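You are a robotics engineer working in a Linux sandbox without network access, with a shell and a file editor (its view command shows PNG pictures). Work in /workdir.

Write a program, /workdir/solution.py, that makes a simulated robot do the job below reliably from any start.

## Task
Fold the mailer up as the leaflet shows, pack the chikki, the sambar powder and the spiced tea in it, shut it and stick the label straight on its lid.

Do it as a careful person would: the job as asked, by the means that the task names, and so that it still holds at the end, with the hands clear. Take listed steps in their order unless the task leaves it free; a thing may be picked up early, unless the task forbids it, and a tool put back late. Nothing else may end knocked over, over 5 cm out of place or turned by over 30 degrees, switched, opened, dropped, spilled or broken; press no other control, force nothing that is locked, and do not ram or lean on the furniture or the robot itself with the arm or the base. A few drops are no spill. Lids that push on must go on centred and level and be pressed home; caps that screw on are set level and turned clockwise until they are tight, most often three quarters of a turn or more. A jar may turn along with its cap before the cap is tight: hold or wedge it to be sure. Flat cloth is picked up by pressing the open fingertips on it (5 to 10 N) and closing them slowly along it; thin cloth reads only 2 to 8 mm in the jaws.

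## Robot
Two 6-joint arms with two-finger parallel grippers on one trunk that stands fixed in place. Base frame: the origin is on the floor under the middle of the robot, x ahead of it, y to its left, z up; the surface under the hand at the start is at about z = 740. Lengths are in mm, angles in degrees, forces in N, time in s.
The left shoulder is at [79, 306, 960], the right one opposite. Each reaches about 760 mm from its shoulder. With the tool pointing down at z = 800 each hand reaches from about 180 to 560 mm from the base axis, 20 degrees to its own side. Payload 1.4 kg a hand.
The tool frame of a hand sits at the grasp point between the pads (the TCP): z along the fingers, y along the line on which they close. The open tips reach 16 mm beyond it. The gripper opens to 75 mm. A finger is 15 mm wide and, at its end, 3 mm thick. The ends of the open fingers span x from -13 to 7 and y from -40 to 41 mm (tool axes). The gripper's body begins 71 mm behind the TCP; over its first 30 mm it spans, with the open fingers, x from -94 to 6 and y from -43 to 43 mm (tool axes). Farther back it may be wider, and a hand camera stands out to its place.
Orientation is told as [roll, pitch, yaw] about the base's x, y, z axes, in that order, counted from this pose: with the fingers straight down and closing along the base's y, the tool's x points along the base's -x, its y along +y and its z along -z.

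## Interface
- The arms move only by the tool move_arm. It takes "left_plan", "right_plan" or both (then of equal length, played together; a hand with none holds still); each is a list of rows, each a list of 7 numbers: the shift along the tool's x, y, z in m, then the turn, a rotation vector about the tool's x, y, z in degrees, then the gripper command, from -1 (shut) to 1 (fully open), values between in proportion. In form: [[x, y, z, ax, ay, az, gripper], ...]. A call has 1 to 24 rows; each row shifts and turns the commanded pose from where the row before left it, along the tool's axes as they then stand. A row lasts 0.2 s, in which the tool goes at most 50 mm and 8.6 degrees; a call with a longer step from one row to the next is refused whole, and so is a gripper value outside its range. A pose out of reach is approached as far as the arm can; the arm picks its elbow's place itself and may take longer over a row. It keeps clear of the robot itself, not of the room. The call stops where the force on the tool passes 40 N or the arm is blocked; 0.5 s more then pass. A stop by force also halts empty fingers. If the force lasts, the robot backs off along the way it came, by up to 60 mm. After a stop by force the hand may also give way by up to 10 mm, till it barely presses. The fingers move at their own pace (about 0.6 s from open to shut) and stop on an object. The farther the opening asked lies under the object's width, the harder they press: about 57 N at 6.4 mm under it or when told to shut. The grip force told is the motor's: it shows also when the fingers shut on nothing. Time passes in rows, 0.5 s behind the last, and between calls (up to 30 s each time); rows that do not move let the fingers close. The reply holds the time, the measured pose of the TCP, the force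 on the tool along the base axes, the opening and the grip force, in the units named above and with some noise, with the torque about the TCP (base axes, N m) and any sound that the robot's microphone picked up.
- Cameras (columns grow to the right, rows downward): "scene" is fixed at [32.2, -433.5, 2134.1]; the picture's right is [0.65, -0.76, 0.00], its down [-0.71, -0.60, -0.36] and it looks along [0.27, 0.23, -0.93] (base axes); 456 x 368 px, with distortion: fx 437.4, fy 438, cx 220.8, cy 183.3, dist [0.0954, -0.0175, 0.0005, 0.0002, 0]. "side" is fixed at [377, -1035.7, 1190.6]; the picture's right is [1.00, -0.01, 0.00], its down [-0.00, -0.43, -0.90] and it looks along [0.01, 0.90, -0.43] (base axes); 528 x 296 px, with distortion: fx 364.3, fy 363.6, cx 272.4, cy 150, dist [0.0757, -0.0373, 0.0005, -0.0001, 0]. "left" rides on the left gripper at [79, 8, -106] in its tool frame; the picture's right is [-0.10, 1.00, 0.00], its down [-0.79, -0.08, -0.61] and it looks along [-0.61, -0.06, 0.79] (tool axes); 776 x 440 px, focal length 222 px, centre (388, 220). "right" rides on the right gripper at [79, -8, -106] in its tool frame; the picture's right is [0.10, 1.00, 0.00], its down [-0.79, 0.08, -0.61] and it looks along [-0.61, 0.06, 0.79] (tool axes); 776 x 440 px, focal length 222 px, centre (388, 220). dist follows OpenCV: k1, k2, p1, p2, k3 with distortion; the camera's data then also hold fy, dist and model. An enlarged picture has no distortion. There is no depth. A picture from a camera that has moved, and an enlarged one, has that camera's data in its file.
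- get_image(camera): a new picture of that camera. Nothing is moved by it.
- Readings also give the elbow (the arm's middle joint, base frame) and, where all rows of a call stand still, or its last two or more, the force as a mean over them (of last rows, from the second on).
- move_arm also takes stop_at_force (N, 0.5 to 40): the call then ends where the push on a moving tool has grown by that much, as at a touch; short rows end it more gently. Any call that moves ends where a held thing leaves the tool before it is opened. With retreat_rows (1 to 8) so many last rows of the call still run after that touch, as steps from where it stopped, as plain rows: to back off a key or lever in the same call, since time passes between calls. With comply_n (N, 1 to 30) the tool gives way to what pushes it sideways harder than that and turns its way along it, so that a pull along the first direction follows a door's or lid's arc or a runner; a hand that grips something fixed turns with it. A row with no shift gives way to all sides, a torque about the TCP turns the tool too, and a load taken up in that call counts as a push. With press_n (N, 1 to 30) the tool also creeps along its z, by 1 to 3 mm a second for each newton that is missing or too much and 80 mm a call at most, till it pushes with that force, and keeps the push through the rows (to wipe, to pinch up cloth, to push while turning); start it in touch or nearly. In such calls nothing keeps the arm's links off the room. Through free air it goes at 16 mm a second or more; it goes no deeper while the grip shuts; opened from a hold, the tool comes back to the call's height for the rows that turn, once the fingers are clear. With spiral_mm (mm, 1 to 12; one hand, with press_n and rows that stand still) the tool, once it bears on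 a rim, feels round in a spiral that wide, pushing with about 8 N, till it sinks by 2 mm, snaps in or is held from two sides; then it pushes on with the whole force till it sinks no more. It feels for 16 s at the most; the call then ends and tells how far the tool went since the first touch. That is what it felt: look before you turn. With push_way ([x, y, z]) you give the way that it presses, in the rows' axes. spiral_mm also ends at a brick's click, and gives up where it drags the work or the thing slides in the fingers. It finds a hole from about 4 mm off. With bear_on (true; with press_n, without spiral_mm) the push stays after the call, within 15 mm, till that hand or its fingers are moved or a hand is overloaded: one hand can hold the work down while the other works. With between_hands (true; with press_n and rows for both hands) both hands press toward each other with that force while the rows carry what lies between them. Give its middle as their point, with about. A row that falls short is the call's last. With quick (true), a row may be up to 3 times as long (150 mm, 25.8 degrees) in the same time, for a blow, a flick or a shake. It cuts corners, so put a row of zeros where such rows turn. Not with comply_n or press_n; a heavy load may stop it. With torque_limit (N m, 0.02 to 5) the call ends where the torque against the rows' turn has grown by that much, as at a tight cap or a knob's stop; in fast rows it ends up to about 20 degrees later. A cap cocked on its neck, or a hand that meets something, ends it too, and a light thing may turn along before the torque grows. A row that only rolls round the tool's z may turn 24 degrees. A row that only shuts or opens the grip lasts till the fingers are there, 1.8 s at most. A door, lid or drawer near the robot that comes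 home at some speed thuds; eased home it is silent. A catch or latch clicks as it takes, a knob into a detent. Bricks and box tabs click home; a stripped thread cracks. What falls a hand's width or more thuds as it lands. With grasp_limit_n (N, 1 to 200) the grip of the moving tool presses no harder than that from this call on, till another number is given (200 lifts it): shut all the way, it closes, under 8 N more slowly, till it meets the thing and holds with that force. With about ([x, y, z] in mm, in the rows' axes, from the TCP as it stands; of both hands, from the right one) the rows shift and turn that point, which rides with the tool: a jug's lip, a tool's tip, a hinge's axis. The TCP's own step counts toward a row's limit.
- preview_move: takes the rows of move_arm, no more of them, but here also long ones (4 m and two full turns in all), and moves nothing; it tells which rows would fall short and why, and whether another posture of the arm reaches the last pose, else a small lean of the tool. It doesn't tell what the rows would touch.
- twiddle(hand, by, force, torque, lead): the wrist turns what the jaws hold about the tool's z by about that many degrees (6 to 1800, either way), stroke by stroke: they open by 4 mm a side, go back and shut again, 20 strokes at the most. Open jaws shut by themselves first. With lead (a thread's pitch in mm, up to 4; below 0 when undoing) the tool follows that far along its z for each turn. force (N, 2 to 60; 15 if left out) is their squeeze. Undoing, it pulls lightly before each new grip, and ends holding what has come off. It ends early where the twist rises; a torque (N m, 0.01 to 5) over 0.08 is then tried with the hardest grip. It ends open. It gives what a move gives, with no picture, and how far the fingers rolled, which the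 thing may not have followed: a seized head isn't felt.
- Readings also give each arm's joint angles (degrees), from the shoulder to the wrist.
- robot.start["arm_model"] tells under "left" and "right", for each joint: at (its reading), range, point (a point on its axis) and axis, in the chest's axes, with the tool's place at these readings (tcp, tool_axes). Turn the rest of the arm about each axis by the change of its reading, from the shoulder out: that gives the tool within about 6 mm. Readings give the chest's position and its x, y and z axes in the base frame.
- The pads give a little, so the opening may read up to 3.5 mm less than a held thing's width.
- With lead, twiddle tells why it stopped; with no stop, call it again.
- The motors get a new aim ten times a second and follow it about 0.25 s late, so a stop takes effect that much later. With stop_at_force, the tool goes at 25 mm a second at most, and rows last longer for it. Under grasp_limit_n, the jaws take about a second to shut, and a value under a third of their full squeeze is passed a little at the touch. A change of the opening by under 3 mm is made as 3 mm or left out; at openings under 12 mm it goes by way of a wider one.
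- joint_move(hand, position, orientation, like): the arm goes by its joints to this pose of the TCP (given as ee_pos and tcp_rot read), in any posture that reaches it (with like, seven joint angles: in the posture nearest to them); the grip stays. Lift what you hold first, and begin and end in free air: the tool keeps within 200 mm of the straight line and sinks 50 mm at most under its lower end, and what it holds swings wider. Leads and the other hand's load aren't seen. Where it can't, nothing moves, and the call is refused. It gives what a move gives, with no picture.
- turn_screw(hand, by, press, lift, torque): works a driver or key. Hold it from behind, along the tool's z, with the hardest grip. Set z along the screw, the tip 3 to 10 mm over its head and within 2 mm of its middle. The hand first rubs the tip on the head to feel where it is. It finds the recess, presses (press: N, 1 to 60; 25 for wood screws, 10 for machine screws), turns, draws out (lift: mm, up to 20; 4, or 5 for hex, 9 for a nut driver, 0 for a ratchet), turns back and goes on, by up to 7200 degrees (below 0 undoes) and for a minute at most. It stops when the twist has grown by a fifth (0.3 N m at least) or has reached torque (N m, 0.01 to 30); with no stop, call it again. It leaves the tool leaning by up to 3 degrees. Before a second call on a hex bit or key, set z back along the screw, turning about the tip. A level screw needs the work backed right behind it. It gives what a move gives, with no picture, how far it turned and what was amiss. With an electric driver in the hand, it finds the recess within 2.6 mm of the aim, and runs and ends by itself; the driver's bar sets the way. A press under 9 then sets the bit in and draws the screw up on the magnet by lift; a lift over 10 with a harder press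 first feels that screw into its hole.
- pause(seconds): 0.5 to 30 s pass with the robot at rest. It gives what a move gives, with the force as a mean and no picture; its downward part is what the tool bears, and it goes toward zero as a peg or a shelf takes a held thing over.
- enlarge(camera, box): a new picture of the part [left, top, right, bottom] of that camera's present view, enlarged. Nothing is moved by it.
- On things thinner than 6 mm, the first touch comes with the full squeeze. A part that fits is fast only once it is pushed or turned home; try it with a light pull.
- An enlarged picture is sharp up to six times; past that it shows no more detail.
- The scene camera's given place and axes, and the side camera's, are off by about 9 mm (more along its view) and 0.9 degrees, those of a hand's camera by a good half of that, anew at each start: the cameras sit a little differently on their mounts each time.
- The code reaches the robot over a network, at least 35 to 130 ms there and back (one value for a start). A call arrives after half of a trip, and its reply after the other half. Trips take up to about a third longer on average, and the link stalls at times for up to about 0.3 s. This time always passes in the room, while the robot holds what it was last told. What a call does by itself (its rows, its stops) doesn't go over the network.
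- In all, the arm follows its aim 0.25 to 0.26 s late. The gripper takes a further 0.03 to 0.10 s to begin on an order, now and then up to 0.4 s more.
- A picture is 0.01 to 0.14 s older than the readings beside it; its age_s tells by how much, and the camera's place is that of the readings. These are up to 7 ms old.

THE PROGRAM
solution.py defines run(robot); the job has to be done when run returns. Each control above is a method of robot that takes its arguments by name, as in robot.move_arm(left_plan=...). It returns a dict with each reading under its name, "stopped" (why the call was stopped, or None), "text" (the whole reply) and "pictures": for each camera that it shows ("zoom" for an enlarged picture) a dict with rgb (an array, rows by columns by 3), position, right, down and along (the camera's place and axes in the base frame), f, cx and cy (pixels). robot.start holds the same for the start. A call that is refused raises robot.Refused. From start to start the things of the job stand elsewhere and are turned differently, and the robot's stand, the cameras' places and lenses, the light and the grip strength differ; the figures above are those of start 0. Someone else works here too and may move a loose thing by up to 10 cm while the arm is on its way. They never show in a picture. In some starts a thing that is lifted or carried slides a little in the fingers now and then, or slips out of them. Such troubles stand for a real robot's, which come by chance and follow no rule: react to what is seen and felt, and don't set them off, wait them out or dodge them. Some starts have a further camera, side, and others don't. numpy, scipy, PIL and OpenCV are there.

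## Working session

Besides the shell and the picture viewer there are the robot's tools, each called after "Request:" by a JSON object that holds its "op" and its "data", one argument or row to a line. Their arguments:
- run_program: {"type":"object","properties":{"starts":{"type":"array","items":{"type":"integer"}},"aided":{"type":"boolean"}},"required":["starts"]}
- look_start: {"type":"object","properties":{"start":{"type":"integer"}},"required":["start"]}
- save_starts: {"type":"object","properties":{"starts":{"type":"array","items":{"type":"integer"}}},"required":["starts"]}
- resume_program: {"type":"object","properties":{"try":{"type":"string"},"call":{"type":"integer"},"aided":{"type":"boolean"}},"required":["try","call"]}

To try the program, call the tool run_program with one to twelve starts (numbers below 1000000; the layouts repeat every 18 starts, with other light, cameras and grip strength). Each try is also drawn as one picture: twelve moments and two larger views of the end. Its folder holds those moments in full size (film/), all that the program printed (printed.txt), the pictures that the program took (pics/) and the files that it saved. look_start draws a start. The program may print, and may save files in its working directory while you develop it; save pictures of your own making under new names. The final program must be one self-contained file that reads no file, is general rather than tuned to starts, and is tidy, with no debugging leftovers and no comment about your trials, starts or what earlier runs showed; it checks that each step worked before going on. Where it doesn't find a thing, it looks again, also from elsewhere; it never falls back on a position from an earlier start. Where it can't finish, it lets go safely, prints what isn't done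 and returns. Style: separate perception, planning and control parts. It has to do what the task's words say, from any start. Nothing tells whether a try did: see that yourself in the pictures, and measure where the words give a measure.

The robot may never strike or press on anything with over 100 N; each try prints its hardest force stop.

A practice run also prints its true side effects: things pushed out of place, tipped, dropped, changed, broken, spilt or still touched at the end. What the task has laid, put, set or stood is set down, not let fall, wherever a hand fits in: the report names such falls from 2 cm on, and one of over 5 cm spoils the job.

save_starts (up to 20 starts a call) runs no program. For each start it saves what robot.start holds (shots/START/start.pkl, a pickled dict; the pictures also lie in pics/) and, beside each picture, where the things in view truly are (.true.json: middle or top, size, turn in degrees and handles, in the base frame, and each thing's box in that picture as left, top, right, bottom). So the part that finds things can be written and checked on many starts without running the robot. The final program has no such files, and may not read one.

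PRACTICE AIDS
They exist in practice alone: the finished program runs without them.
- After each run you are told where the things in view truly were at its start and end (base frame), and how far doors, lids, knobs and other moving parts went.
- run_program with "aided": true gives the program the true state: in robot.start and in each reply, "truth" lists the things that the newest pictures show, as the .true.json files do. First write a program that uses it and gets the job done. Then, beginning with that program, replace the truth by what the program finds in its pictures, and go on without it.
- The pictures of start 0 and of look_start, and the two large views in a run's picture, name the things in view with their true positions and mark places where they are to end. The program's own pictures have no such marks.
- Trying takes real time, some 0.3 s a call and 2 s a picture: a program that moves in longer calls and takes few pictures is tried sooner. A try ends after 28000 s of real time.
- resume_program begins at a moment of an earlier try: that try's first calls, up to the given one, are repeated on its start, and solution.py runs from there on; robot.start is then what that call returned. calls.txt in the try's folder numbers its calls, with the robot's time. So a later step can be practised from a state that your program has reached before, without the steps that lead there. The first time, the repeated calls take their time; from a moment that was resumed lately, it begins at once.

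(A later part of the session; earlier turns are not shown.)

```bash
cd /workdir && cat parts/20_kinematics.py parts/25_shapes.py parts/30_camera.py parts/50_control.py
```

```text
# ============================================================================
# The arms' kinematics
# ============================================================================

class Linkage:
    """Closed-form kinematics of one arm, with its measures from the robot's arm model.

    The six angles are: swing, shoulder, elbow, wrist pitch, wrist yaw, roll.
    """

    LIMITS = np.array([[-140, 140], [-88, 118], [2, 175], [-88, 88], [-88, 88], [-118, 118]], float)

    def __init__(self, model, chest):
        used = [i for i, (low, high) in enumerate(model["range"]) if high > low]
        point, axis = np.array(model["point"])[used] + chest, np.array(model["axis"])[used]
        tcp, (tool_x, _, tool_z) = np.array(model["tcp"]) + chest, np.array(model["tool_axes"])
        self.foot = vec(point[0, 0], point[0, 1], point[1, 2])
        self.offset = np.linalg.norm(point[1, :2] - point[0, :2])
        self.upper = np.linalg.norm(point[2] - point[1])
        self.fore = np.linalg.norm(point[3] - point[2])
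        bend = np.arccos(unit(point[2] - point[1]) @ unit(point[3] - point[2]))
        self.crank = model["at"][used[2]] - np.degrees(bend)
        wrist = point[4] - axis[4] * ((point[4] - point[3]) @ axis[4])
        self.wrist = np.linalg.norm(wrist - point[3])
        self.tool = vec((tcp - wrist) @ tool_x, 0, (tcp - wrist) @ tool_z)

    def chain(self, q):
        """The TCP's pose, and a point and the axis of each joint."""
        out, side = vec(cosd(q[0]), sind(q[0]), 0), vec(-sind(q[0]), cosd(q[0]), 0)
        fore, pitch = q[1] + q[2] - self.crank, q[1] + q[2] + q[3] - 90
        ahead, above = out * cosd(pitch) - EZ * sind(pitch), out * sind(pitch) + EZ * cosd(pitch)
        shoulder = self.foot + self.offset * out
        elbow = shoulder + self.upper * (out * sind(q[1]) + EZ * cosd(q[1]))
        knuckle = elbow + self.fore * (out * sind(fore) + EZ * cosd(fore))
        wrist = knuckle + self.wrist * ahead
        z, across = ahead * cosd(q[4]) + side * sind(q[4]), side * cosd(q[4]) - ahead * sind(q[4])
        axes = np.stack([across * sind(q[5]) - above * cosd(q[5]), across * cosd(q[5]) + above * sind(q[5]), z], 1)
        points = np.array([self.foot, shoulder, elbow, knuckle, wrist, wrist])
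        return pose(wrist + axes @ self.tool, axes), points, np.array([EZ, side, side, side, above, z])

    def forward(self, q):
        return self.chain(q)[0]

    def solve(self, tcp):
        """Joint angles for a pose, and their least distance from a limit (below 0: out of reach)."""
        x, y, z = tcp[:3, :3].T
        reach = tcp[:3, 3] - tcp[:3, :3] @ self.tool - self.foot
        swing = heading(reach)
        out, side = vec(cosd(swing), sind(swing), 0), vec(-sind(swing), cosd(swing), 0)
        pitch = heading((z @ out, -z[2]))
        above = out * sind(pitch) + EZ * cosd(pitch)
        u = np.hypot(reach[0], reach[1]) - self.offset - self.wrist * cosd(pitch)
        v = reach[2] + self.wrist * sind(pitch)
        cosine = (u * u + v * v - self.upper ** 2 - self.fore ** 2) / (2 * self.upper * self.fore)
        bend = np.degrees(np.arccos(np.clip(cosine, -1, 1)))
        shoulder = heading((v, u)) - heading((self.upper + self.fore * cosd(bend), self.fore * sind(bend)))
        elbow = bend + self.crank
        q = vec(swing, shoulder, elbow, pitch + 90 - shoulder - elbow,
                np.degrees(np.arcsin(np.clip(z @ side, -1, 1))), heading((-x @ above, y @ above)))
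        stretch = (self.upper + self.fore - np.hypot(u, v) - 4) / 2
        return q, min(np.minimum(q - self.LIMITS[:, 0], self.LIMITS[:, 1] - q).min(), stretch)


class Errors:
    """How an arm and its camera truly differ from their readings."""

    # joint zeros, the foot's pose, sag per metre of lever, the camera's pose on the hand
    SPREAD = np.r_[1, 1, 1, 2.5, 2.5, 3, [4] * 3, [0.7] * 3, [1.5] * 4, [6] * 3, [0.6] * 3]

    def __init__(self, linkage, mount):
        self.linkage, self.mount, self.values = linkage, mount, np.zeros(len(self.SPREAD))

    def joint_error(self, q):
        tcp, points, axes = self.linkage.chain(q)
        lever = apply(tcp, (-40, 0, -110)) - points
        torque = (lever[:, 0] * axes[:, 1] - lever[:, 1] * axes[:, 0]) / 1000
        return self.values[:6] + np.r_[0, self.values[12:16], 0] * torque

    def foot_error(self):
        return pose(self.values[6:9]) @ turned(self.linkage.foot, self.values[9:12])

    def true_tcp(self, q):
        return self.foot_error() @ self.linkage.forward(q + self.joint_error(q))

    def true_mount(self):
        return pose(self.mount[:3, 3] + self.values[16:19], rot(self.values[19:22]) @ self.mount[:3, :3])

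    def reading_for(self, tcp):
        """The joint readings at which the TCP truly has this pose, and their distance from a limit."""
        q, margin = self.linkage.solve(inverse(self.foot_error()) @ tcp)
        q = q - self.joint_error(q)
        limits = self.linkage.LIMITS
        return q, min(margin + 3, np.minimum(q - limits[:, 0], limits[:, 1] - q).min())


def read_pose(position, angles):
    """Pose of a position and [roll, pitch, yaw] as the robot tells them."""
    return pose(position, rot(EZ * angles[2]) @ rot(EY * angles[1]) @ rot(EX * angles[0]) @ FINGERS_DOWN)


def told_angles(tcp):
    r = tcp[:3, :3] @ FINGERS_DOWN
    return [heading((r[2, 2], r[2, 1])), heading((np.hypot(r[0, 0], r[1, 0]), -r[2, 0])), heading(r[:, 0])]


# ============================================================================
# The room that a hand takes up, as balls in its tool frame
# ============================================================================

def make_hand_balls():
    """Rows of x, y, z, radius and the side (0 for the body) that a ball moves to as the jaws open."""
    balls = []
    for back in (2, 6, 11, 17, 24, 32, 41, 51, 62):
        radius = np.interp(back, (0, 20, 40, 55, 68), (3, 9, 15, 20, 25)) / 2
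        heel = np.interp(back, (0, 20, 40, 55, 68), (-8, -23, -45, -68, -95))
        for x in np.linspace(7 - radius, heel + radius, 2 + int((7 - heel) / (2.2 * radius + 3))):
            balls += [(x, s * radius, 16 - back, radius, s) for s in SIDES]
    balls += [(x, y, -73, 13, 0) for x in (-7, -32, -57, -82) for y in (-37, -12, 12, 37)]
    balls += [(-44, 0, z, 33, 0) for z in (-105, -135, -165, -195)]
    balls += [(x, 0, z, 11, 0) for x, z in ((0, -125), (20, -128), (40, -131), (62, -131))]
    return np.array(balls + [(88, 0, -118, 22, 0)], float)


HAND_BALLS = make_hand_balls()
FINGERTIPS = HAND_BALLS[:, 2] > -4


def hand_balls(tcp, gap):
    return apply(tcp, HAND_BALLS[:, :3] + np.outer(HAND_BALLS[:, 4], EY) * gap / 2), HAND_BALLS[:, 3]


def outline_distance(outline, points):
    """How far points lie outside an outline in its plane; below 0 inside."""
    edges = np.roll(outline, -1, 0) - outline
    offsets = points[:, None, :2] - outline
    along = np.clip((offsets * edges).sum(2) / ((edges ** 2).sum(1) + 1e-9), 0, 1)
    distance = np.sqrt(((offsets - along[..., None] * edges) ** 2).sum(2).min(1))
    passes = (offsets[..., 1] > 0) != (offsets[..., 1] > edges[:, 1])
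    beside = (offsets[..., 0] * edges[:, 1] - offsets[..., 1] * edges[:, 0]) * edges[:, 1] < 0
    return np.where((passes & beside).sum(1) % 2 == 1, -distance, distance)


def panel_distance(name, angles, points):
    flat = apply(inverse(placed(name, angles)), points)
    return np.hypot(np.maximum(outline_distance(PANELS[name].outline, flat), 0), flat[:, 2] - CARD / 2) - CARD / 2


def arm_balls(linkage, q, gap):
    """Centres and radii of balls that cover a hand, its wrist and its forearm."""
    tcp, (_, _, elbow, knuckle, wrist, _), axes = linkage.chain(q)
    centres, radii = hand_balls(tcp, gap)
    links = [knuckle + (elbow - knuckle) * part for part in (0, 0.15, 0.3, 0.45, 0.6, 0.8, 1)]
    links += [wrist + axes[4] * 35, wrist + axes[4] * 65, (wrist + knuckle) / 2 + axes[4] * 45]
    return np.vstack([centres, links]), np.r_[radii, 42, 38, 36, 36, 36, 38, 45, 33, 33, 33]


def ball_gap(a, b):
    """The least room between two sets of balls."""
    squares = (a[0] ** 2).sum(1)[:, None] + (b[0] ** 2).sum(1) - 2 * a[0] @ b[0].T
    return (np.sqrt(np.maximum(squares, 0)) - a[1][:, None] - b[1]).min()


def camera_pose(picture):
    axes = np.stack([picture["right"], picture["down"], picture["along"]], 1)
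    u, _, vt = np.linalg.svd(axes)
    return pose(picture["position"], u @ vt)


# ============================================================================
# Control
# ============================================================================

class Aim:
    """Where a point of the hand is to be, how the tool is turned, how far it is open and how it pushes there."""

    def __init__(self, place, rotation, gap=0.0, on=(0, 0, 16), push=(0, 0, 0)):
        self.on, self.gap, self.push = np.array(on, float), float(gap), np.array(push, float)
        self.place, self.rotation = np.array(place, float), rotation

    @property
    def tcp(self):
        return pose(self.place - self.rotation @ self.on, self.rotation)

    def but(self, **changes):
        return Aim(**{**vars(self), **changes})

    def moved(self, shift):
        return self.but(place=self.place + shift)

    def into(self, frame):
        """This aim, given in a frame, in the frame's parent."""
        turn = frame[:3, :3]
        return self.but(place=apply(frame, self.place), rotation=turn @ self.rotation, push=turn @ self.push)

    def toward(self, goal, part):
        start = apply(self.tcp, goal.on)
        return Aim(start + (goal.place - start) * part,
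                   self.rotation @ rot(turn_of(self.rotation.T @ goal.rotation) * part),
                   self.gap + (goal.gap - self.gap) * part, goal.on, self.push + (goal.push - self.push) * part)


def spaced(start, aims, step, turn):
    """The way through some aims, cut into rows of at most this step and turn."""
    rows = []
    for goal in aims:
        change = difference(start.tcp, goal.tcp)
        count = max(np.linalg.norm(change[:3]) / step, np.linalg.norm(change[3:]) / turn,
                    np.linalg.norm(goal.push - start.push) / 2.5, abs(goal.gap - start.gap) / max(step, 8), 0.1)
        count = int(np.ceil(count))
        rows += [start.toward(goal, (i + 1) / count) for i in range(count)]
        start = goal
    return rows


class Hand:
    """One arm: what it reads, what it was told, and where its fingers truly are."""

    FRICTION = vec(0.15, 0.4, 0.35, 0.2, 0.22, 0.15)  # how far each joint trails its command
    STIFFNESS = vec(80, 80, 80, 11, 11, 11) * 1000 * np.pi / 180  # N mm a degree

    def __init__(self, name, start):
        self.name, self.sign = name, 1 if name == "left" else -1
        self.linkage = Linkage(start["arm_model"][name], np.array(start["chest position"]))
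        self.read(start)
        self.errors = Errors(self.linkage, inverse(self.reading) @ camera_pose(start["pictures"][name]))
        self.restart(self.gap)

    def read(self, reply):
        self.reading = read_pose(reply[self.name + "_ee_pos"], reply[self.name + "_tcp_rot"])
        self.q = self.linkage.solve(self.reading)[0]
        self.force = np.array(reply[self.name + "_wrist_force"])
        self.gap = reply[self.name + "_finger_gap"]

    def restart(self, gap):
        """Takes the measured pose as the commanded one."""
        tcp = self.tcp
        self.aim = Aim(tcp[:3, 3], tcp[:3, :3], gap, (0, 0, 0))
        self.command, self.aim_q, self.lead = self.reading, self.q, np.zeros(6)

    @property
    def tcp(self):
        return self.errors.true_tcp(self.q)

    def margin(self, aim):
        return self.errors.reading_for(aim.tcp)[1]

    def row(self, aim):
        """The row that reaches an aim: each joint leads by its friction and by its share of the push."""
        q, _ = self.errors.reading_for(aim.tcp)
        self.lead = np.clip(self.lead + 3 * (q - self.aim_q), -self.FRICTION, self.FRICTION)
        _, points, axes = self.linkage.chain(q)
        strain = np.cross(axes, aim.place - points) @ aim.push / self.STIFFNESS
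        limits = self.linkage.LIMITS
        command = self.linkage.forward(np.clip(q + self.lead + strain, limits[:, 0] + 0.7, limits[:, 1] - 0.7))
        step = difference(self.command, command)
        self.command, self.aim, self.aim_q = command, aim, q
        return [*(step[:3] / 1000).tolist(), *step[3:].tolist(), float(np.clip(aim.gap / 37.5 - 1, -1, 1))]


class Motion:
    """Moves the hands along ways given as aims in the base frame."""

    def __init__(self, robot):
        self.robot = robot
        self.left, self.right = Hand("left", robot.start), Hand("right", robot.start)
        self.hands = (self.left, self.right)

    def take(self, reply):
        for hand in self.hands:
            hand.read(reply)
        self.reply = reply
        return reply

    def play(self, ways, **options):
        """Plays rows for one hand or both; tells why it stopped, if it did."""
        length = max(len(way) for way in ways.values())
        for first in range(0, length, 24):
            plans = {}
            for hand, way in ways.items():
                rows = (way + [way[-1]] * length)[first:min(length, first + 24)]
                plans[hand.name + "_plan"] = [hand.row(aim) for aim in rows]
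            reply = self.take(self.robot.move_arm(**plans, **options))
            if reply["stopped"] or "now the measured one" in reply["text"]:
                for hand in ways:
                    hand.restart(hand.aim.gap)
                return reply["stopped"] or "a pose was out of reach"
        return None

    def go(self, hand, aims, step=35, turn=6, **options):
        return self.play({hand: spaced(hand.aim, aims, step, turn)}, **options)

    def swing(self, hand, aim):
        """Goes to an aim in free air by the joints, so that the wrist never meets its stops."""
        start, goal = hand.aim_q, hand.errors.reading_for(aim.tcp)[0]
        parts = np.linspace(0, 1, 2 + int(np.abs(goal - start).max() / 10))[1:-1]
        frames = [hand.errors.true_tcp(start + (goal - start) * part) for part in parts]
        between = [Aim(frame[:3, 3], frame[:3, :3], aim.gap, (0, 0, 0)) for frame in frames]
        return self.go(hand, between + [aim], 45, 8)

    def resync(self, hand):
        """Makes the commanded pose known exactly; the hand must be in free air."""
        self.take(self.robot.joint_move(hand=hand.name, position=hand.command[:3, 3].tolist(),
                                        orientation=[float(a) for a in told_angles(hand.command)]))
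```

```bash
cd /workdir && cat dev/h.py dev/ops.py dev/e2.py
```

```text
np.set_printoptions(precision=1,suppress=True,linewidth=200)
CAL= {'left': [0.51, 0.72, -0.3, -2.32, -3.45, 4.43, -8.36, 3.98, 3.54, 0.36, -0.9, 0.25, 0.5, 1.64, 2.31, 1.49, 3.57, -3.14, -6.59, -0.68, -0.44, 0.12], 'right': [0.24, 0.01, -0.23, -0.56, -1.32, 1.16, -2.23, -0.15, 1.7, -0.17, -0.32, 0.12, 0.24, 1.57, 2.58, 0.43, 11.13, 4.84, -1.42, -0.14, -0.04, 0.51]}
LOGF=open('log.txt','w')
def P(*a): print(*a,file=LOGF,flush=True)
def tool(z,y):
    z=unit(np.array(z,float)); y=np.array(y,float); y=unit(y-z*(y@z)); return np.stack([cross(y,z),y,z],1)
def stance(cam,lean=0,pitch=0):
    '''cam: heading (deg, mailer frame) the camera stands toward; lean: hand body toward +X; pitch: fingers point toward +Y'''
    return rot(EX*pitch)@rot(EY*lean)@rot(EZ*(cam-180))@FINGERS_DOWN
NAMES={'mailer front wall':'front','mailer back wall':'back','mailer lid':'lid','mailer tuck flap':'flap'}
for s_,w_ in ((1,'right'),(-1,'left')):
    NAMES.update({f'mailer {w_} front ear':('front ear',s_),f'mailer {w_} back ear':('back ear',s_),f'mailer {w_} outer wall':('outer',s_),f'mailer {w_} wall top':('top',s_),f'mailer {w_} inner wall':('inner',s_),f'mailer {w_} lid wing':('wing',s_),f'mailer {w_} wing':('wing',s_)})
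def short(k): return k if isinstance(k,str) else ''.join(w[0] for w in k[0].split())+'+-'[k[1]<0]
class Count:
    def __init__(s,robot,n): s.r,s.n,s.start,s.Refused=robot,n,robot.start,robot.Refused
    def __getattr__(s,k):
        def f(**a):
            s.n+=1; r=getattr(s.r,k)(**a); s.last=r; upd(r); return r
        return f
ANG={}; M=np.eye(4); TRUE={}
def upd(r):
    for t in r.get('truth',[]):
        TRUE[t['name']]=t
        if t['name'] in NAMES and 'now' in t: ANG[NAMES[t['name']]]=t['now']
def fix():
    t=TRUE['mailer']; M[:]=pose((*t['centre'][:2],740),rot(EZ*t['yaw']))
def tr():
    t=TRUE.get('mailer'); seen=[NAMES.get(x['name']) for x in RB.last.get('truth',[])]
    return ('M%s y%s t%s '%([int(c) for c in t['centre']],t['yaw'],t['tilt']) if t else '')+' '.join('%s=%d%s'%(short(k),v,'' if k in seen else '?') for k,v in ANG.items() if abs(v)>1.5)
def show(h,tag=''):
    Mi=inverse(M); a=h.aim; P('#%d'%RB.n,tag,h.name[0],'aim',apply(Mi,a.place),'is',apply(Mi@h.tcp,a.on),'F',h.force@M[:3,:3],'o%.0f'%np.linalg.norm((L if h is R else R).force),'g%.1f/%.0f'%(h.gap,m.reply[h.name+'_grip_force']),(m.reply['stopped'] or '')[:90],*[l[:200] for l in m.reply['text'].split('\n') if any(w in l for w in ('sound','hear','short','clear','reach'))],tr())
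def go(h,*aims,tag=None,ok=False,**k):
    lo=min(h.margin(a.into(M)) for a in aims); check(h,[h.errors.reading_for(a.into(M).tcp)[0] for a in aims],aims[-1].gap)
    why=m.go(h,[a.into(M) for a in aims],**k)
    if tag is not None or why or lo<4: show(h,str(tag)+('' if lo>4 else ' MARGIN %d'%lo))
    if why and not ok: raise Halt(why)
    return why
class Halt(Exception): pass
def park(h,z=130,x=230,y=-10):
    s=-h.sign; a=here(h)
    if a.place[2]<z-20: go(h,a.but(push=(0,0,0)).moved((0,0,z-a.place[2])))
    swing(h,Aim((s*x,y,z),stance(90-90*s,s*15),a.gap))
def run(robot):
    try: main(robot)
    except Halt as e: P('HALT',e)
def both(la,ra,step=20,turn=5,tag=None,**k):
    lw,rw=[],[]; l0,r0=L.aim,R.aim
    for a,b in zip(la,ra):
        a,b=a.into(M),b.into(M); n=max(len(spaced(l0,[a],step,turn)),len(spaced(r0,[b],step,turn)))
        lw+=[l0.toward(a,(i+1)/n) for i in range(n)]; rw+=[r0.toward(b,(i+1)/n) for i in range(n)]; l0,r0=a,b
    why=m.play({L:lw,R:rw},**k)
    if tag is not None or why: show(L,tag); show(R,tag)
def swing(h,a): 
    if h.margin(a.into(M))<3: P('swing margin',h.name,h.margin(a.into(M)))
    q=h.errors.reading_for(a.into(M).tcp)[0]; check(h,[h.q+(q-h.q)*p for p in np.linspace(0.1,1,10)],a.gap)
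    why=m.swing(h,a.into(M))
    if why: show(h,'swing'); raise Halt(why)
    d=difference(h.reading,h.command)
    if np.linalg.norm(d[:3])>9 or np.linalg.norm(d[3:])>4: P('  DESYNC',h.name,d); m.resync(h)
def here(h): return h.aim.into(inverse(M))
def wait(s,tag=None):
    m.take(RB.pause(seconds=s))
    if tag is not None: P('#%d'%RB.n,tag,tr())
def pic(c): RB.get_image(camera=c); P('#%d'%RB.n,'pic',c,tr())
def zoom(c,p,half=60):
    if c in('left','right'):
        h=L if c=='left' else R; C=h.tcp@h.errors.true_mount(); f,cx,cy=222,388,220
    else: p0=START['pictures'][c]; C=camera_pose(p0); f,cx,cy=p0['f'],p0['cx'],p0['cy']
    d=apply(inverse(C)@M,p); u,v=cx+f*d[0]/d[2],cy+f*d[1]/d[2]
    RB.enlarge(camera=c,box=[int(u-half),int(v-half*.6),int(u+half),int(v+half*.6)])
def begin(robot,n=0,ang={},free=True):
    global m,L,R,RB
    RB=Count(robot,n); RB.start={**START,**robot.start,'pictures':START['pictures']}; RB.last=robot.start
    m=Motion(type('S',(),{'start':START})); m.robot=RB; L,R=m.hands; ANG.update(ang)
    if 'left_ee_pos' in robot.start: m.take(robot.start)
    else: m.take(RB.pause(seconds=0.5))
    for h in m.hands: h.errors.values=np.array(CAL[h.name]); h.restart(h.gap if h.gap>1 else 0)
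    upd(robot.start)
    if 'mailer' not in TRUE: pic('scene')
    fix()
    if free:
        for h in m.hands: m.resync(h)
def done(tag=''): P('== #%d %s'%(RB.n,tag),{k:round(v) for k,v in ANG.items() if abs(v)>1.5})
def clear(a,ang,skip=()):
    c,r=hand_balls(a.tcp,a.gap); k=~FINGERTIPS
    d={short(n):(panel_distance(n,ang,c[k])-r[k]).min() for n in PANELS if n not in skip}; d['table']=(c[k,2]-r[k]).min()
    n=min(d,key=d.get); return '%s:%d'%(n,d[n])

def check(h,qs,gap):
    o=R if h is L else L; b=arm_balls(o.linkage,o.q,o.gap); g=min(ball_gap(arm_balls(h.linkage,q,gap),b) for q in qs)
    if g<15: P('  arms gap',round(g))
    if g<-5: raise Halt('arms')
def armgap(la,ra):
    return round(ball_gap(*[arm_balls(h.linkage,h.errors.reading_for(a.into(M).tcp)[0],a.gap) for h,a in ((L,la),(R,ra))]))
def hold_aim(h,x,y,lean=32,gap=75,cam=None):
    s=-h.sign; return Aim((x,y,3),stance(90-90*s,s*lean),gap,(7,0,16))
def shove(goal,N=3):
    G=inverse(M)@goal; A={};C={}
    for h in m.hands:
        s=-h.sign; e=1 if apply(G,(s*155,0,0))[1]<0 else -1
        C[h]=Aim((s*156,e*64,0),stance(90+90*h.sign,s*5),0,(0,0,16)); A[h]=C[h].moved((s*12,e*12,0))
        swing(h,A[h].moved((0,0,60)))
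    both(*[[A[h].moved((0,0,8)),A[h].moved((0,0,0)),A[h].but(push=(0,0,-N))] for h in m.hands],step=10,tag='press')
    n=int(np.linalg.norm(G[:3,3])/10+abs(turn_of(G[:3,:3])[2])/4)+1
    ways=[]
    for h in m.hands:
        w=[A[h]]+[C[h].into(blend(np.eye(4),G,i/n)) for i in range(n+1)]
        d=[unit(b.place-a.place) for a,b in zip(w,w[1:])]; d.append(d[-1])
        ways.append([a.but(push=vec(0,0,-N)+0.5*N*e) for a,e in zip(w,d)])
    both(*ways,tag='drag')
    both(*[[w[-1].but(push=(0,0,0)).moved((0,0,3)),w[-1].but(push=(0,0,0)).moved((0,0,30))] for w in ways],tag='up'); fix()
def clamp_aim(name,along,width,inset,flip,lean=0,tilt=-3):
    p=PANELS[name]; gap=width-inset+8; parent=placed(p.parent,ANG)
    Rt=rot(p.axis*tilt)@rot(p.out*lean)@tool((0,0,-1),-p.out*flip)
    A=p.crease+p.axis*along+p.out*inset+EZ*1.5
    def at_(th,g,force,dz=0,onA=1):
        g=gap+g if g is not None else 0
        a=Aim(A,Rt,g,(0,flip*(width-inset)/2 if g==0 else flip*g/2,16)).into(parent@p.bend(th))
        on=a.on*vec(1,onA,1); a=a.but(on=on,place=apply(a.tcp,on))
        return a.but(push=(0,0,-force)).moved((0,0,dz))
    return at_
def clamp(h,at_,top,lim=12,press=12):
    swing(h,at_(0,0,0,70)); go(h,at_(0,0,0,10))
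    go(h,at_(0,0,0,-1),at_(0,0,press,0,0.6),step=4,tag='press')
    m.play({h:[at_(0,None,press,0,0.7).into(M)]*7},grasp_limit_n=lim); show(h,'shut')
    go(h,*[at_(t,None,press) for t in np.linspace(0,top,int(top/4)+1)],tag='rock')
def unclamp(h,at_,top):
    go(h,at_(top,None,0),at_(top,None,0,4),at_(top,8,0,12),at_(top-12,8,0,30),at_(top-20,8,0,60),step=20,turn=5,grasp_limit_n=200,tag='off')
def wing_grip(s,back,lid,gap,lean=55,cam=1,spot=(115,185)):
    # tool in the lid's plane, coming from the side
    z=vec(-s*sind(lean),-cosd(lean),0); Rt=tool(z,EZ); 
    if Rt[1,0]*cam<0: Rt=tool(z,-EZ)
    return Aim((s*spot[0],spot[1],1.5),Rt,gap,(0,0,6)).into(placed('lid',{'back':back,'lid':lid}))
def wing_grip(s,back,lid,gap,fold=15,lean=62,cam=1,spot=(106,166)):
    z=vec(-s*sind(lean),-cosd(lean),0); Rt=tool(z,EZ); 
    if Rt[1,0]*cam<0: Rt=tool(z,-EZ)
    return Aim((s*spot[0],spot[1],1.5),Rt,gap,(0,0,6)).into(placed(('wing',s),{'back':back,'lid':lid,('wing',s):fold}))
def hold(h,x,y,N=20,lean=32,gap=75):
    s=-h.sign; a=Aim((x,y,3),stance(90-90*s,s*lean),gap,(7,0,16))
    swing(h,a.moved((0,0,90))); go(h,a.moved((0,0,10))); go(h,a.moved((0,0,0)),a.but(push=(0,0,-N)),step=4,tag='hold')
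def unhold(h,up=90):
    a=here(h).but(push=(0,0,0)); go(h,a.moved((0,0,2)),a.moved((0,0,up)))
def edge_aim(name,along,width,flip,gap=50,lag=lambda t:12+0.4*t,lean=lambda t:0):
    p=PANELS[name]; parent=placed(p.parent,ANG)
    def at_(th,H=0,out=0,dz=0,N=0,over=0):
        Rt=rot(p.axis*(th-lag(th)))@rot(p.out*lean(th))@tool((0,0,-1),-p.out*flip)
        e=apply(p.bend(th),p.crease+p.axis*along+p.out*width-EZ*1.5)+Rt[:,2]*over
        inward=-apply(pose(rotation=p.bend(th)[:3,:3]),p.out)
        f=-p.out*H*cosd(th/2)-EZ*N
        return Aim(e+p.out*out+EZ*dz,Rt,gap,(0,-flip*gap/2,16),f).into(parent)
    return at_
def edge_lift(h,a,top,H=5,N=3,tags=()):
    swing(h,a(0,0,9,35)); go(h,a(0,0,9,10)); go(h,a(0,0,9,0),a(0,0,9,0,N),step=4,tag='down')
    go(h,a(0,N*.6,5,0,N),a(0,H+N*.6,0,0,N),a(0,H+N*.6,0,0,N),step=3,tag='edge')
    last=0
    for t1 in (*tags,top):
        go(h,*[a(t,H) for t in np.linspace(last,t1,int((t1-last)/4)+2)],tag=t1); last=t1
def tipzoom(h,half=22):
    a=h.aim; zoom(h.name,apply(inverse(M)@h.tcp,a.on),half)
def edge_lift(h,a,top,H=5,N=3,tags=(),see=False):
    swing(h,a(0,0,9,35)); go(h,a(0,0,9,10)); go(h,a(0,0,9,0),a(0,0,9,0,N),step=4,tag='down')
    go(h,a(0,N*.6,5,0,N),a(0,H+N*.6,0,0,N),a(0,H+N*.6,0,0,N),step=3,tag='edge')
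    if see: tipzoom(h)
    last=0
    for t1 in (*tags,top):
        go(h,*[a(t,H) for t in np.linspace(last,t1,int((t1-last)/4)+2)],tag=t1); last=t1
        if see: tipzoom(h)
def clamp2(h,name,along,width,inset,flip,press,top,close=7,over=0,th0=0,see=False,keep=False,hold=2):
    """inset: where A is when the edge is caught"""
    p=PANELS[name]; parent=placed(p.parent,ANG); span=width-inset
    R0=rot(p.axis*-3)@tool((0,0,-1),-p.out*flip); C=p.crease+p.axis*along
    def aim(th,g,cmd,force,dz=0,on=1,out=0):
        # B stays on the edge; A lies on the table side
        Rt=rot(p.axis*(th-th0))@R0; B=C+rot(p.axis*(th-th0))@(p.out*(width+out)-EZ*1.5)
        a=Aim(B,Rt,cmd,(0,-flip*g/2,16)); A=apply(a.tcp,(0,flip*g/2,16))
        if th>th0: a=a.moved((0,0,3-A[2]))
        o=vec(0,flip*g/2*on,16)
        return a.but(on=o,place=apply(a.tcp,o),push=(0,0,-force)).moved((0,0,dz)).into(parent)
    g=span+7; Bnow=lambda:apply(inverse(M)@h.tcp,(0,-flip*h.gap/2,16)); gf=lambda:'g%.1f/%.0f'%(h.gap,m.reply[h.name+'_grip_force'])
    swing(h,aim(th0,g,g,0,35,out=5)); go(h,aim(th0,g,g,0,8,out=5)); go(h,aim(th0,g,g,0,0,out=5),aim(th0,g,g,4,0,0,out=5),step=4)
    m.play({h:[aim(th0,span,span,5,0,0.2).into(M)]*3+[a.into(M) for a in spaced(aim(th0,span,span,5,0,0.2),[aim(th0,span,span,press,0,0.8)],4,4)]+[aim(th0,span-2,span-4,press,0,0.8).into(M)]*4})
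    o=[gf(),'B%.1f,z%.1f'%((Bnow()-p.crease)@p.out-width,Bnow()[2])]
    if see: zoom(h.name,Bnow(),22)
    for t0,t1 in ((th0,th0+10),(th0+10,(th0+10+top)/2),((th0+10+top)/2,top)):
        f=lambda t:close*(t-th0)/(top-th0)
        why=go(h,*[aim(t,span-2-f(t),span-4-f(t),press) for t in np.linspace(t0,t1,int((t1-t0)/3)+2)[1:]],ok=True)
        o.append('| %d:%.0f %s'%(t1,ANG.get(name,0),gf()))
        if see: zoom(h.name,Bnow(),22)
        if why: o.append(why[-60:]); break
    def release():
        t=t1; gg=h.gap; r=0.5*(t-10)
        go(h,aim((t+r)/2,gg,gg,press/2),aim(r,gg,gg+10,2,out=4),aim(r,gg+10,gg+10,0,8,out=6),aim(th0,gg+10,gg+10,0,50,out=8),step=20,turn=6,ok=True)
        P(short(name),h.name[0],along,'in',inset,'press',press,*o,'rest %.1f'%ANG.get(name,0),tr()); fix()
    if keep: P(*o); return release
    wait(hold); release()
def face(name,spot,way,flip,gap,ang,off=0):
    """fingertips at spot (flat blank), pointing along heading `way` in the panel's plane"""
    Rt=tool((cosd(way),sind(way),0),EZ*flip)
    return Aim((*spot,1.5+off),Rt,gap,(0,0,16)).into(placed(name,ang))
def score(h,a,ang,skip=()):
    A=a.into(M); q,mar=h.errors.reading_for(A.tcp); c,r=arm_balls(h.linkage,q,a.gap); n=len(HAND_BALLS); k=np.r_[~FINGERTIPS,[True]*(len(c)-n)]
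    body=(np.hypot(np.maximum(c[:,0]-140,0),np.maximum(c[:,2]-865,0))-r)[:-3-1].min()
    cm=apply(inverse(M),c); far=k&np.r_[HAND_BALLS[:,2]<-12,[True]*(len(c)-n)]
    d={short(p):(panel_distance(p,ang,cm[far])-r[far]).min() for p in PANELS if p not in skip}; d['table']=(cm[k,2]-r[k]).min()+3; d['body']=body-20; d['reach']=mar
    n=min(d,key=d.get); return round(d[n]),n
def crease_len(name): return {'front':190,'back':190,'lid':174,'flap':165}.get(name) or {'front ear':58,'back ear':58,'wing':106,'outer':120,'top':113,'inner':112}[name[0]]
def pad_aim(name,along,width,Rt,flip,gaps,ang=None):
    """pad of finger on side -flip pushes the edge, then its tip the face"""
    p=PANELS[name]; parent=placed(p.parent,ang or ANG); Rp=parent[:3,:3].T@Rt; k=2.2*crease_len(name)*np.pi/180
    def at_(th,over,H=0,load=1,out=0,dz=0):
        gap=gaps(th) if callable(gaps) else gaps
        B=p.bend(th); d=B[:3,:3]@p.out; n=B[:3,2]; edge=apply(B,p.crease+p.axis*along+p.out*width-EZ*1.5)
        z=Rp[:,2]; z2=unit(z-p.axis*(z@p.axis))
        if z2@n<0: tip=edge+z*over/(z@z2); rad=width
        else: tip=edge-d*over; rad=width-over
        f=n*load*k*(0.343*th+7)/rad-d*H
        return Aim(tip+p.out*out+EZ*dz,Rp,gap,(0,-flip*gap/2,16),f).into(parent)
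    return at_
def err(h): a=h.aim; return (apply(h.tcp,a.on)-a.place)@M[:3,:3]
def clamp3(h,name,along,width,inset,flip,press,top,lim=9,e=(0,0),see=False,hold=2,lat=0):
    """e: deliberate errors (out mm, tilt deg)"""
    p=PANELS[name]; parent=placed(p.parent,ANG); span=width-inset
    R0=rot(p.axis*(-3+e[1]))@tool((0,0,-1),-p.out*flip); A0=p.crease+p.axis*along+p.out*(inset+e[0])+EZ*1.5
    def aim(th,g,cmd,force,dz=0,on=1,out=0,lat=0):
        a=Aim(A0+p.out*out,rot(p.axis*th)@R0,cmd,(0,flip*g/2,16)); o=vec(0,flip*g/2*on,16)
        return a.but(on=o,place=apply(a.tcp,o),push=-EZ*force-p.out*lat).moved((0,0,dz)).into(parent)
    g=min(span+7,75); Bnow=lambda:apply(inverse(M)@h.tcp,(0,-flip*h.gap/2,16)); gf=lambda:'g%.1f/%.0f'%(h.gap,m.reply[h.name+'_grip_force'])
    swing(h,aim(0,g,g,0,35)); go(h,aim(0,g,g,0,8)); go(h,aim(0,g,g,0,0),aim(0,g,g,6,0,0),aim(0,g,g,press,0,0.55),step=4)
    c=span-14
    m.play({h:[aim(0,span,c,press,0,0.6).into(M)]*6},grasp_limit_n=lim)
    o=[gf(),'B%.1f,z%.1f'%((Bnow()-p.crease)@p.out-width,Bnow()[2])]; sp=h.gap
    go(h,aim(0,sp,c,press,0,0.8,lat=lat))
    if see: zoom(h.name,Bnow(),22)
    for t0,t1 in ((0,10),(10,(10+top)/2),((10+top)/2,top)):
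        why=go(h,*[aim(t,sp,c,press,lat=lat) for t in np.linspace(t0,t1,int((t1-t0)/3)+2)[1:]],ok=True)
        o.append('| %d:%.0f %s'%(t1,ANG.get(name,0),gf()))
        if see: zoom(h.name,Bnow(),22)
        if why: o.append(why[-60:]); break
    wait(hold); r=0.5*(t1-10); gg=min(h.gap+8,75)
    r+=9; go(h,aim(r,sp,c,press,lat=lat/2),ok=True); go(h,aim(r,sp,gg,press*.7),aim(r,sp,gg,6),aim(r,sp,gg,0,8),aim(0,sp,gg,0,50),step=20,turn=6,ok=True,grasp_limit_n=200)
    P(short(name),h.name[0],along,'in',inset,'e',e,'press',press,'lim',lim,*o,'rest %.1f'%ANG.get(name,0),tr()); fix()
def creep(h,name,along,width,inset,flip,press,lim,steps,e=(0,0),see=False):
    p=PANELS[name]; parent=placed(p.parent,ANG); span=width-inset
    R0=rot(p.axis*(-3+e[1]))@tool((0,0,-1),-p.out*flip); A0=p.crease+p.axis*along+p.out*(inset+e[0])+EZ*1.5
    def aim(th,g,cmd,force,dz=0,on=1,out=0):
        a=Aim(A0+p.out*out,rot(p.axis*th)@R0,cmd,(0,flip*g/2,16)); o=vec(0,flip*g/2*on,16)
        return a.but(on=o,place=apply(a.tcp,o),push=(0,0,-force)).moved((0,0,dz)).into(parent)
    g=min(span+7,75); tip=lambda s:apply(inverse(M)@h.tcp,(0,s*flip*h.gap/2,16)); gf=lambda:'g%.1f/%.0f'%(h.gap,m.reply[h.name+'_grip_force'])
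    def st(): return '%.1f %s A%.1f,%.1f Bz%.1f'%(ANG.get(name,0),gf(),(tip(1)-p.crease)@p.out,tip(1)[2],tip(-1)[2])
    swing(h,aim(0,g,g,0,35)); go(h,aim(0,g,g,0,8)); go(h,aim(0,g,g,0,0),aim(0,g,g,6,0,0),aim(0,g,g,press,0,0.55),step=4)
    c=span-14
    m.play({h:[aim(0,span,c,press,0,0.6).into(M)]*6},grasp_limit_n=lim); P('shut',st(),h.force); sp=h.gap; t0=0
    for t1 in steps:
        go(h,*[aim(t,sp,c,press) for t in np.linspace(t0,t1,3)[1:]],ok=True); o=[st()]; t0=t1
        if see: zoom(h.name,tip(-1),10)
        for i in range(2): wait(1.5); o.append(st())
        P(t1,' | '.join(o))
        if h.gap<sp-9: break
    gg=75; go(h,aim(5,sp,c,press*.7),aim(5,sp,gg,6),aim(0,sp,gg,0,8),aim(0,sp,gg,0,50),step=20,turn=6,ok=True,grasp_limit_n=200); P('rest',tr()); fix()
def moment(th,L): return np.sign(th)*2.2*L*np.radians(min(abs(th),0.343*abs(th)+7))
def wall_hold(h,x,N=8,lean=25):
    s=-h.sign; th=ANG['front']
    def a(g,up=0): return face('front',(x+s*up*sind(lean),-98-up*cosd(lean)),90+s*lean,-s,g,{'front':th})
    swing(h,a(35,80)); go(h,a(35,35),a(35,0)); go(h,a(0),a(0),a(0),a(0).but(push=(0,0,-N)),tag='wallhold'); return a
def wing_aim(s,spot):
    nm=('wing',s)
    def a(back,lid,fold,lam,gap=0,load=1,axial=4,out=0,off=0):
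        ang={'back':back,'lid':lid,nm:fold}; way=90+s*(90+lam)
        r=face(nm,(s*spot[0]-out*cosd(way),spot[1]-out*sind(way)),way,s,gap,ang,off)
        B=placed('back',ang)[:3,:3]; V=(moment(back,190)-moment(lid,174))/62.7+0.4
        return r.but(push=load*(V*B[:,2]-axial*B[:,1]))
    return a
def deep_hold(h,x,N=16,lean=22):
    s=-h.sign; Rt=stance(90-90*s,s*lean)
    def a(y,z,g,n=0): return Aim((x+s*z*sind(lean)/cosd(lean),y,3+z),Rt,g,(7,0,16),(0,0,-n))
    swing(h,a(-45,125,75)); go(h,a(-45,40,75),step=30); go(h,a(-50,8,75),a(-52,0,75,3),step=8)
    go(h,a(-57,0,30,3),a(-59,0,0,3),a(-59,0,0,3),a(-59,0,0,3),a(-59,0,0,N),step=15,tag='deep'); fix(); return a
def deep_off(h):
    x=here(h).but(push=(0,0,0)); go(h,x,x.but(gap=25).moved((0,0,1)),x.but(gap=25).moved((0,0,3)),x.but(gap=25).moved(-x.rotation[:,2]*90),ok=True)
class Track:
    def __init__(s,h): s.h,s.off=h,np.zeros(3)
    def __call__(s,*aims,tag=None,gain=1,**k):
        h=s.h; why=go(h,*[a.moved(s.off) for a in aims],**k)
        e=apply(inverse(M)@h.tcp,aims[-1].on)-aims[-1].place; s.off-=gain*e
        if tag is not None: P('#%d'%RB.n,tag,h.name[0],'err',e,'rot',turn_of((inverse(M)@h.tcp)[:3,:3]@aims[-1].rotation.T),'off',s.off,'F',h.force@M[:3,:3],'g%.1f'%h.gap,tr())
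        return why
def wing_pass(h,lam,path,fold,end,hold=5):
    s=-h.sign; a=wing_aim(s,(102,153)); b,l=ANG['back'],ANG.get('lid',0); w=ANG.get(('wing',s),0); Lid=placed('lid',ANG)
    o=a(b,l,fold,lam,32,0).moved(-Lid[:3,2]*(fold-w)/6.3); out=Lid[:3,:3]@vec(s*cosd(lam),sind(lam),0)*45
    swing(h,o.moved(out+EZ*25)); go(h,o.moved(out),o,tag='in')
    go(h,*[a(b,l,fold,lam,0,0)]*3,tag='shut'); T=Track(h); path=[(b,l,fold)]+path
    for t0,t1 in zip(path,path[1:]):
        T(*[a(*p,lam) for p in np.linspace(t0,t1,5)[1:]],tag=t1)
    for i in range(2): T(*[a(*t1,lam)]*8,tag='hold')
    pic('side'); wait(hold-3); show(h); off=T.off
    go(h,*[a(*p[:3],lam,0,p[3]).moved(off*p[3]) for p in np.linspace((*t1,1),(*end,0),8)[1:]],tag='return')
    go(h,a(*end,lam,30,0),a(*end,lam,30,0),a(*end,lam,30,0,out=50),tag='off',ok=True)
def main(robot):
    begin(robot,98,{'front':87.6,('inner',1):13.9,('inner',-1):13.7,'back':18.3}); pic('scene'); M[:]=pose((371,-1.5,740),rot(EZ*-84))
    deep_hold(R,-15)
    wing_pass(L,0,[(35,-12,42),(55,-25,42),(80,-35,38),(105,-45,30)],38,(62,-22,15))
    wing_pass(L,25,[(85,-35,25),(110,-45,20),(128,-52,10),(143,-55,0)],25,(87,-29,8),7)
    deep_off(R); pic('side'); done()
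```

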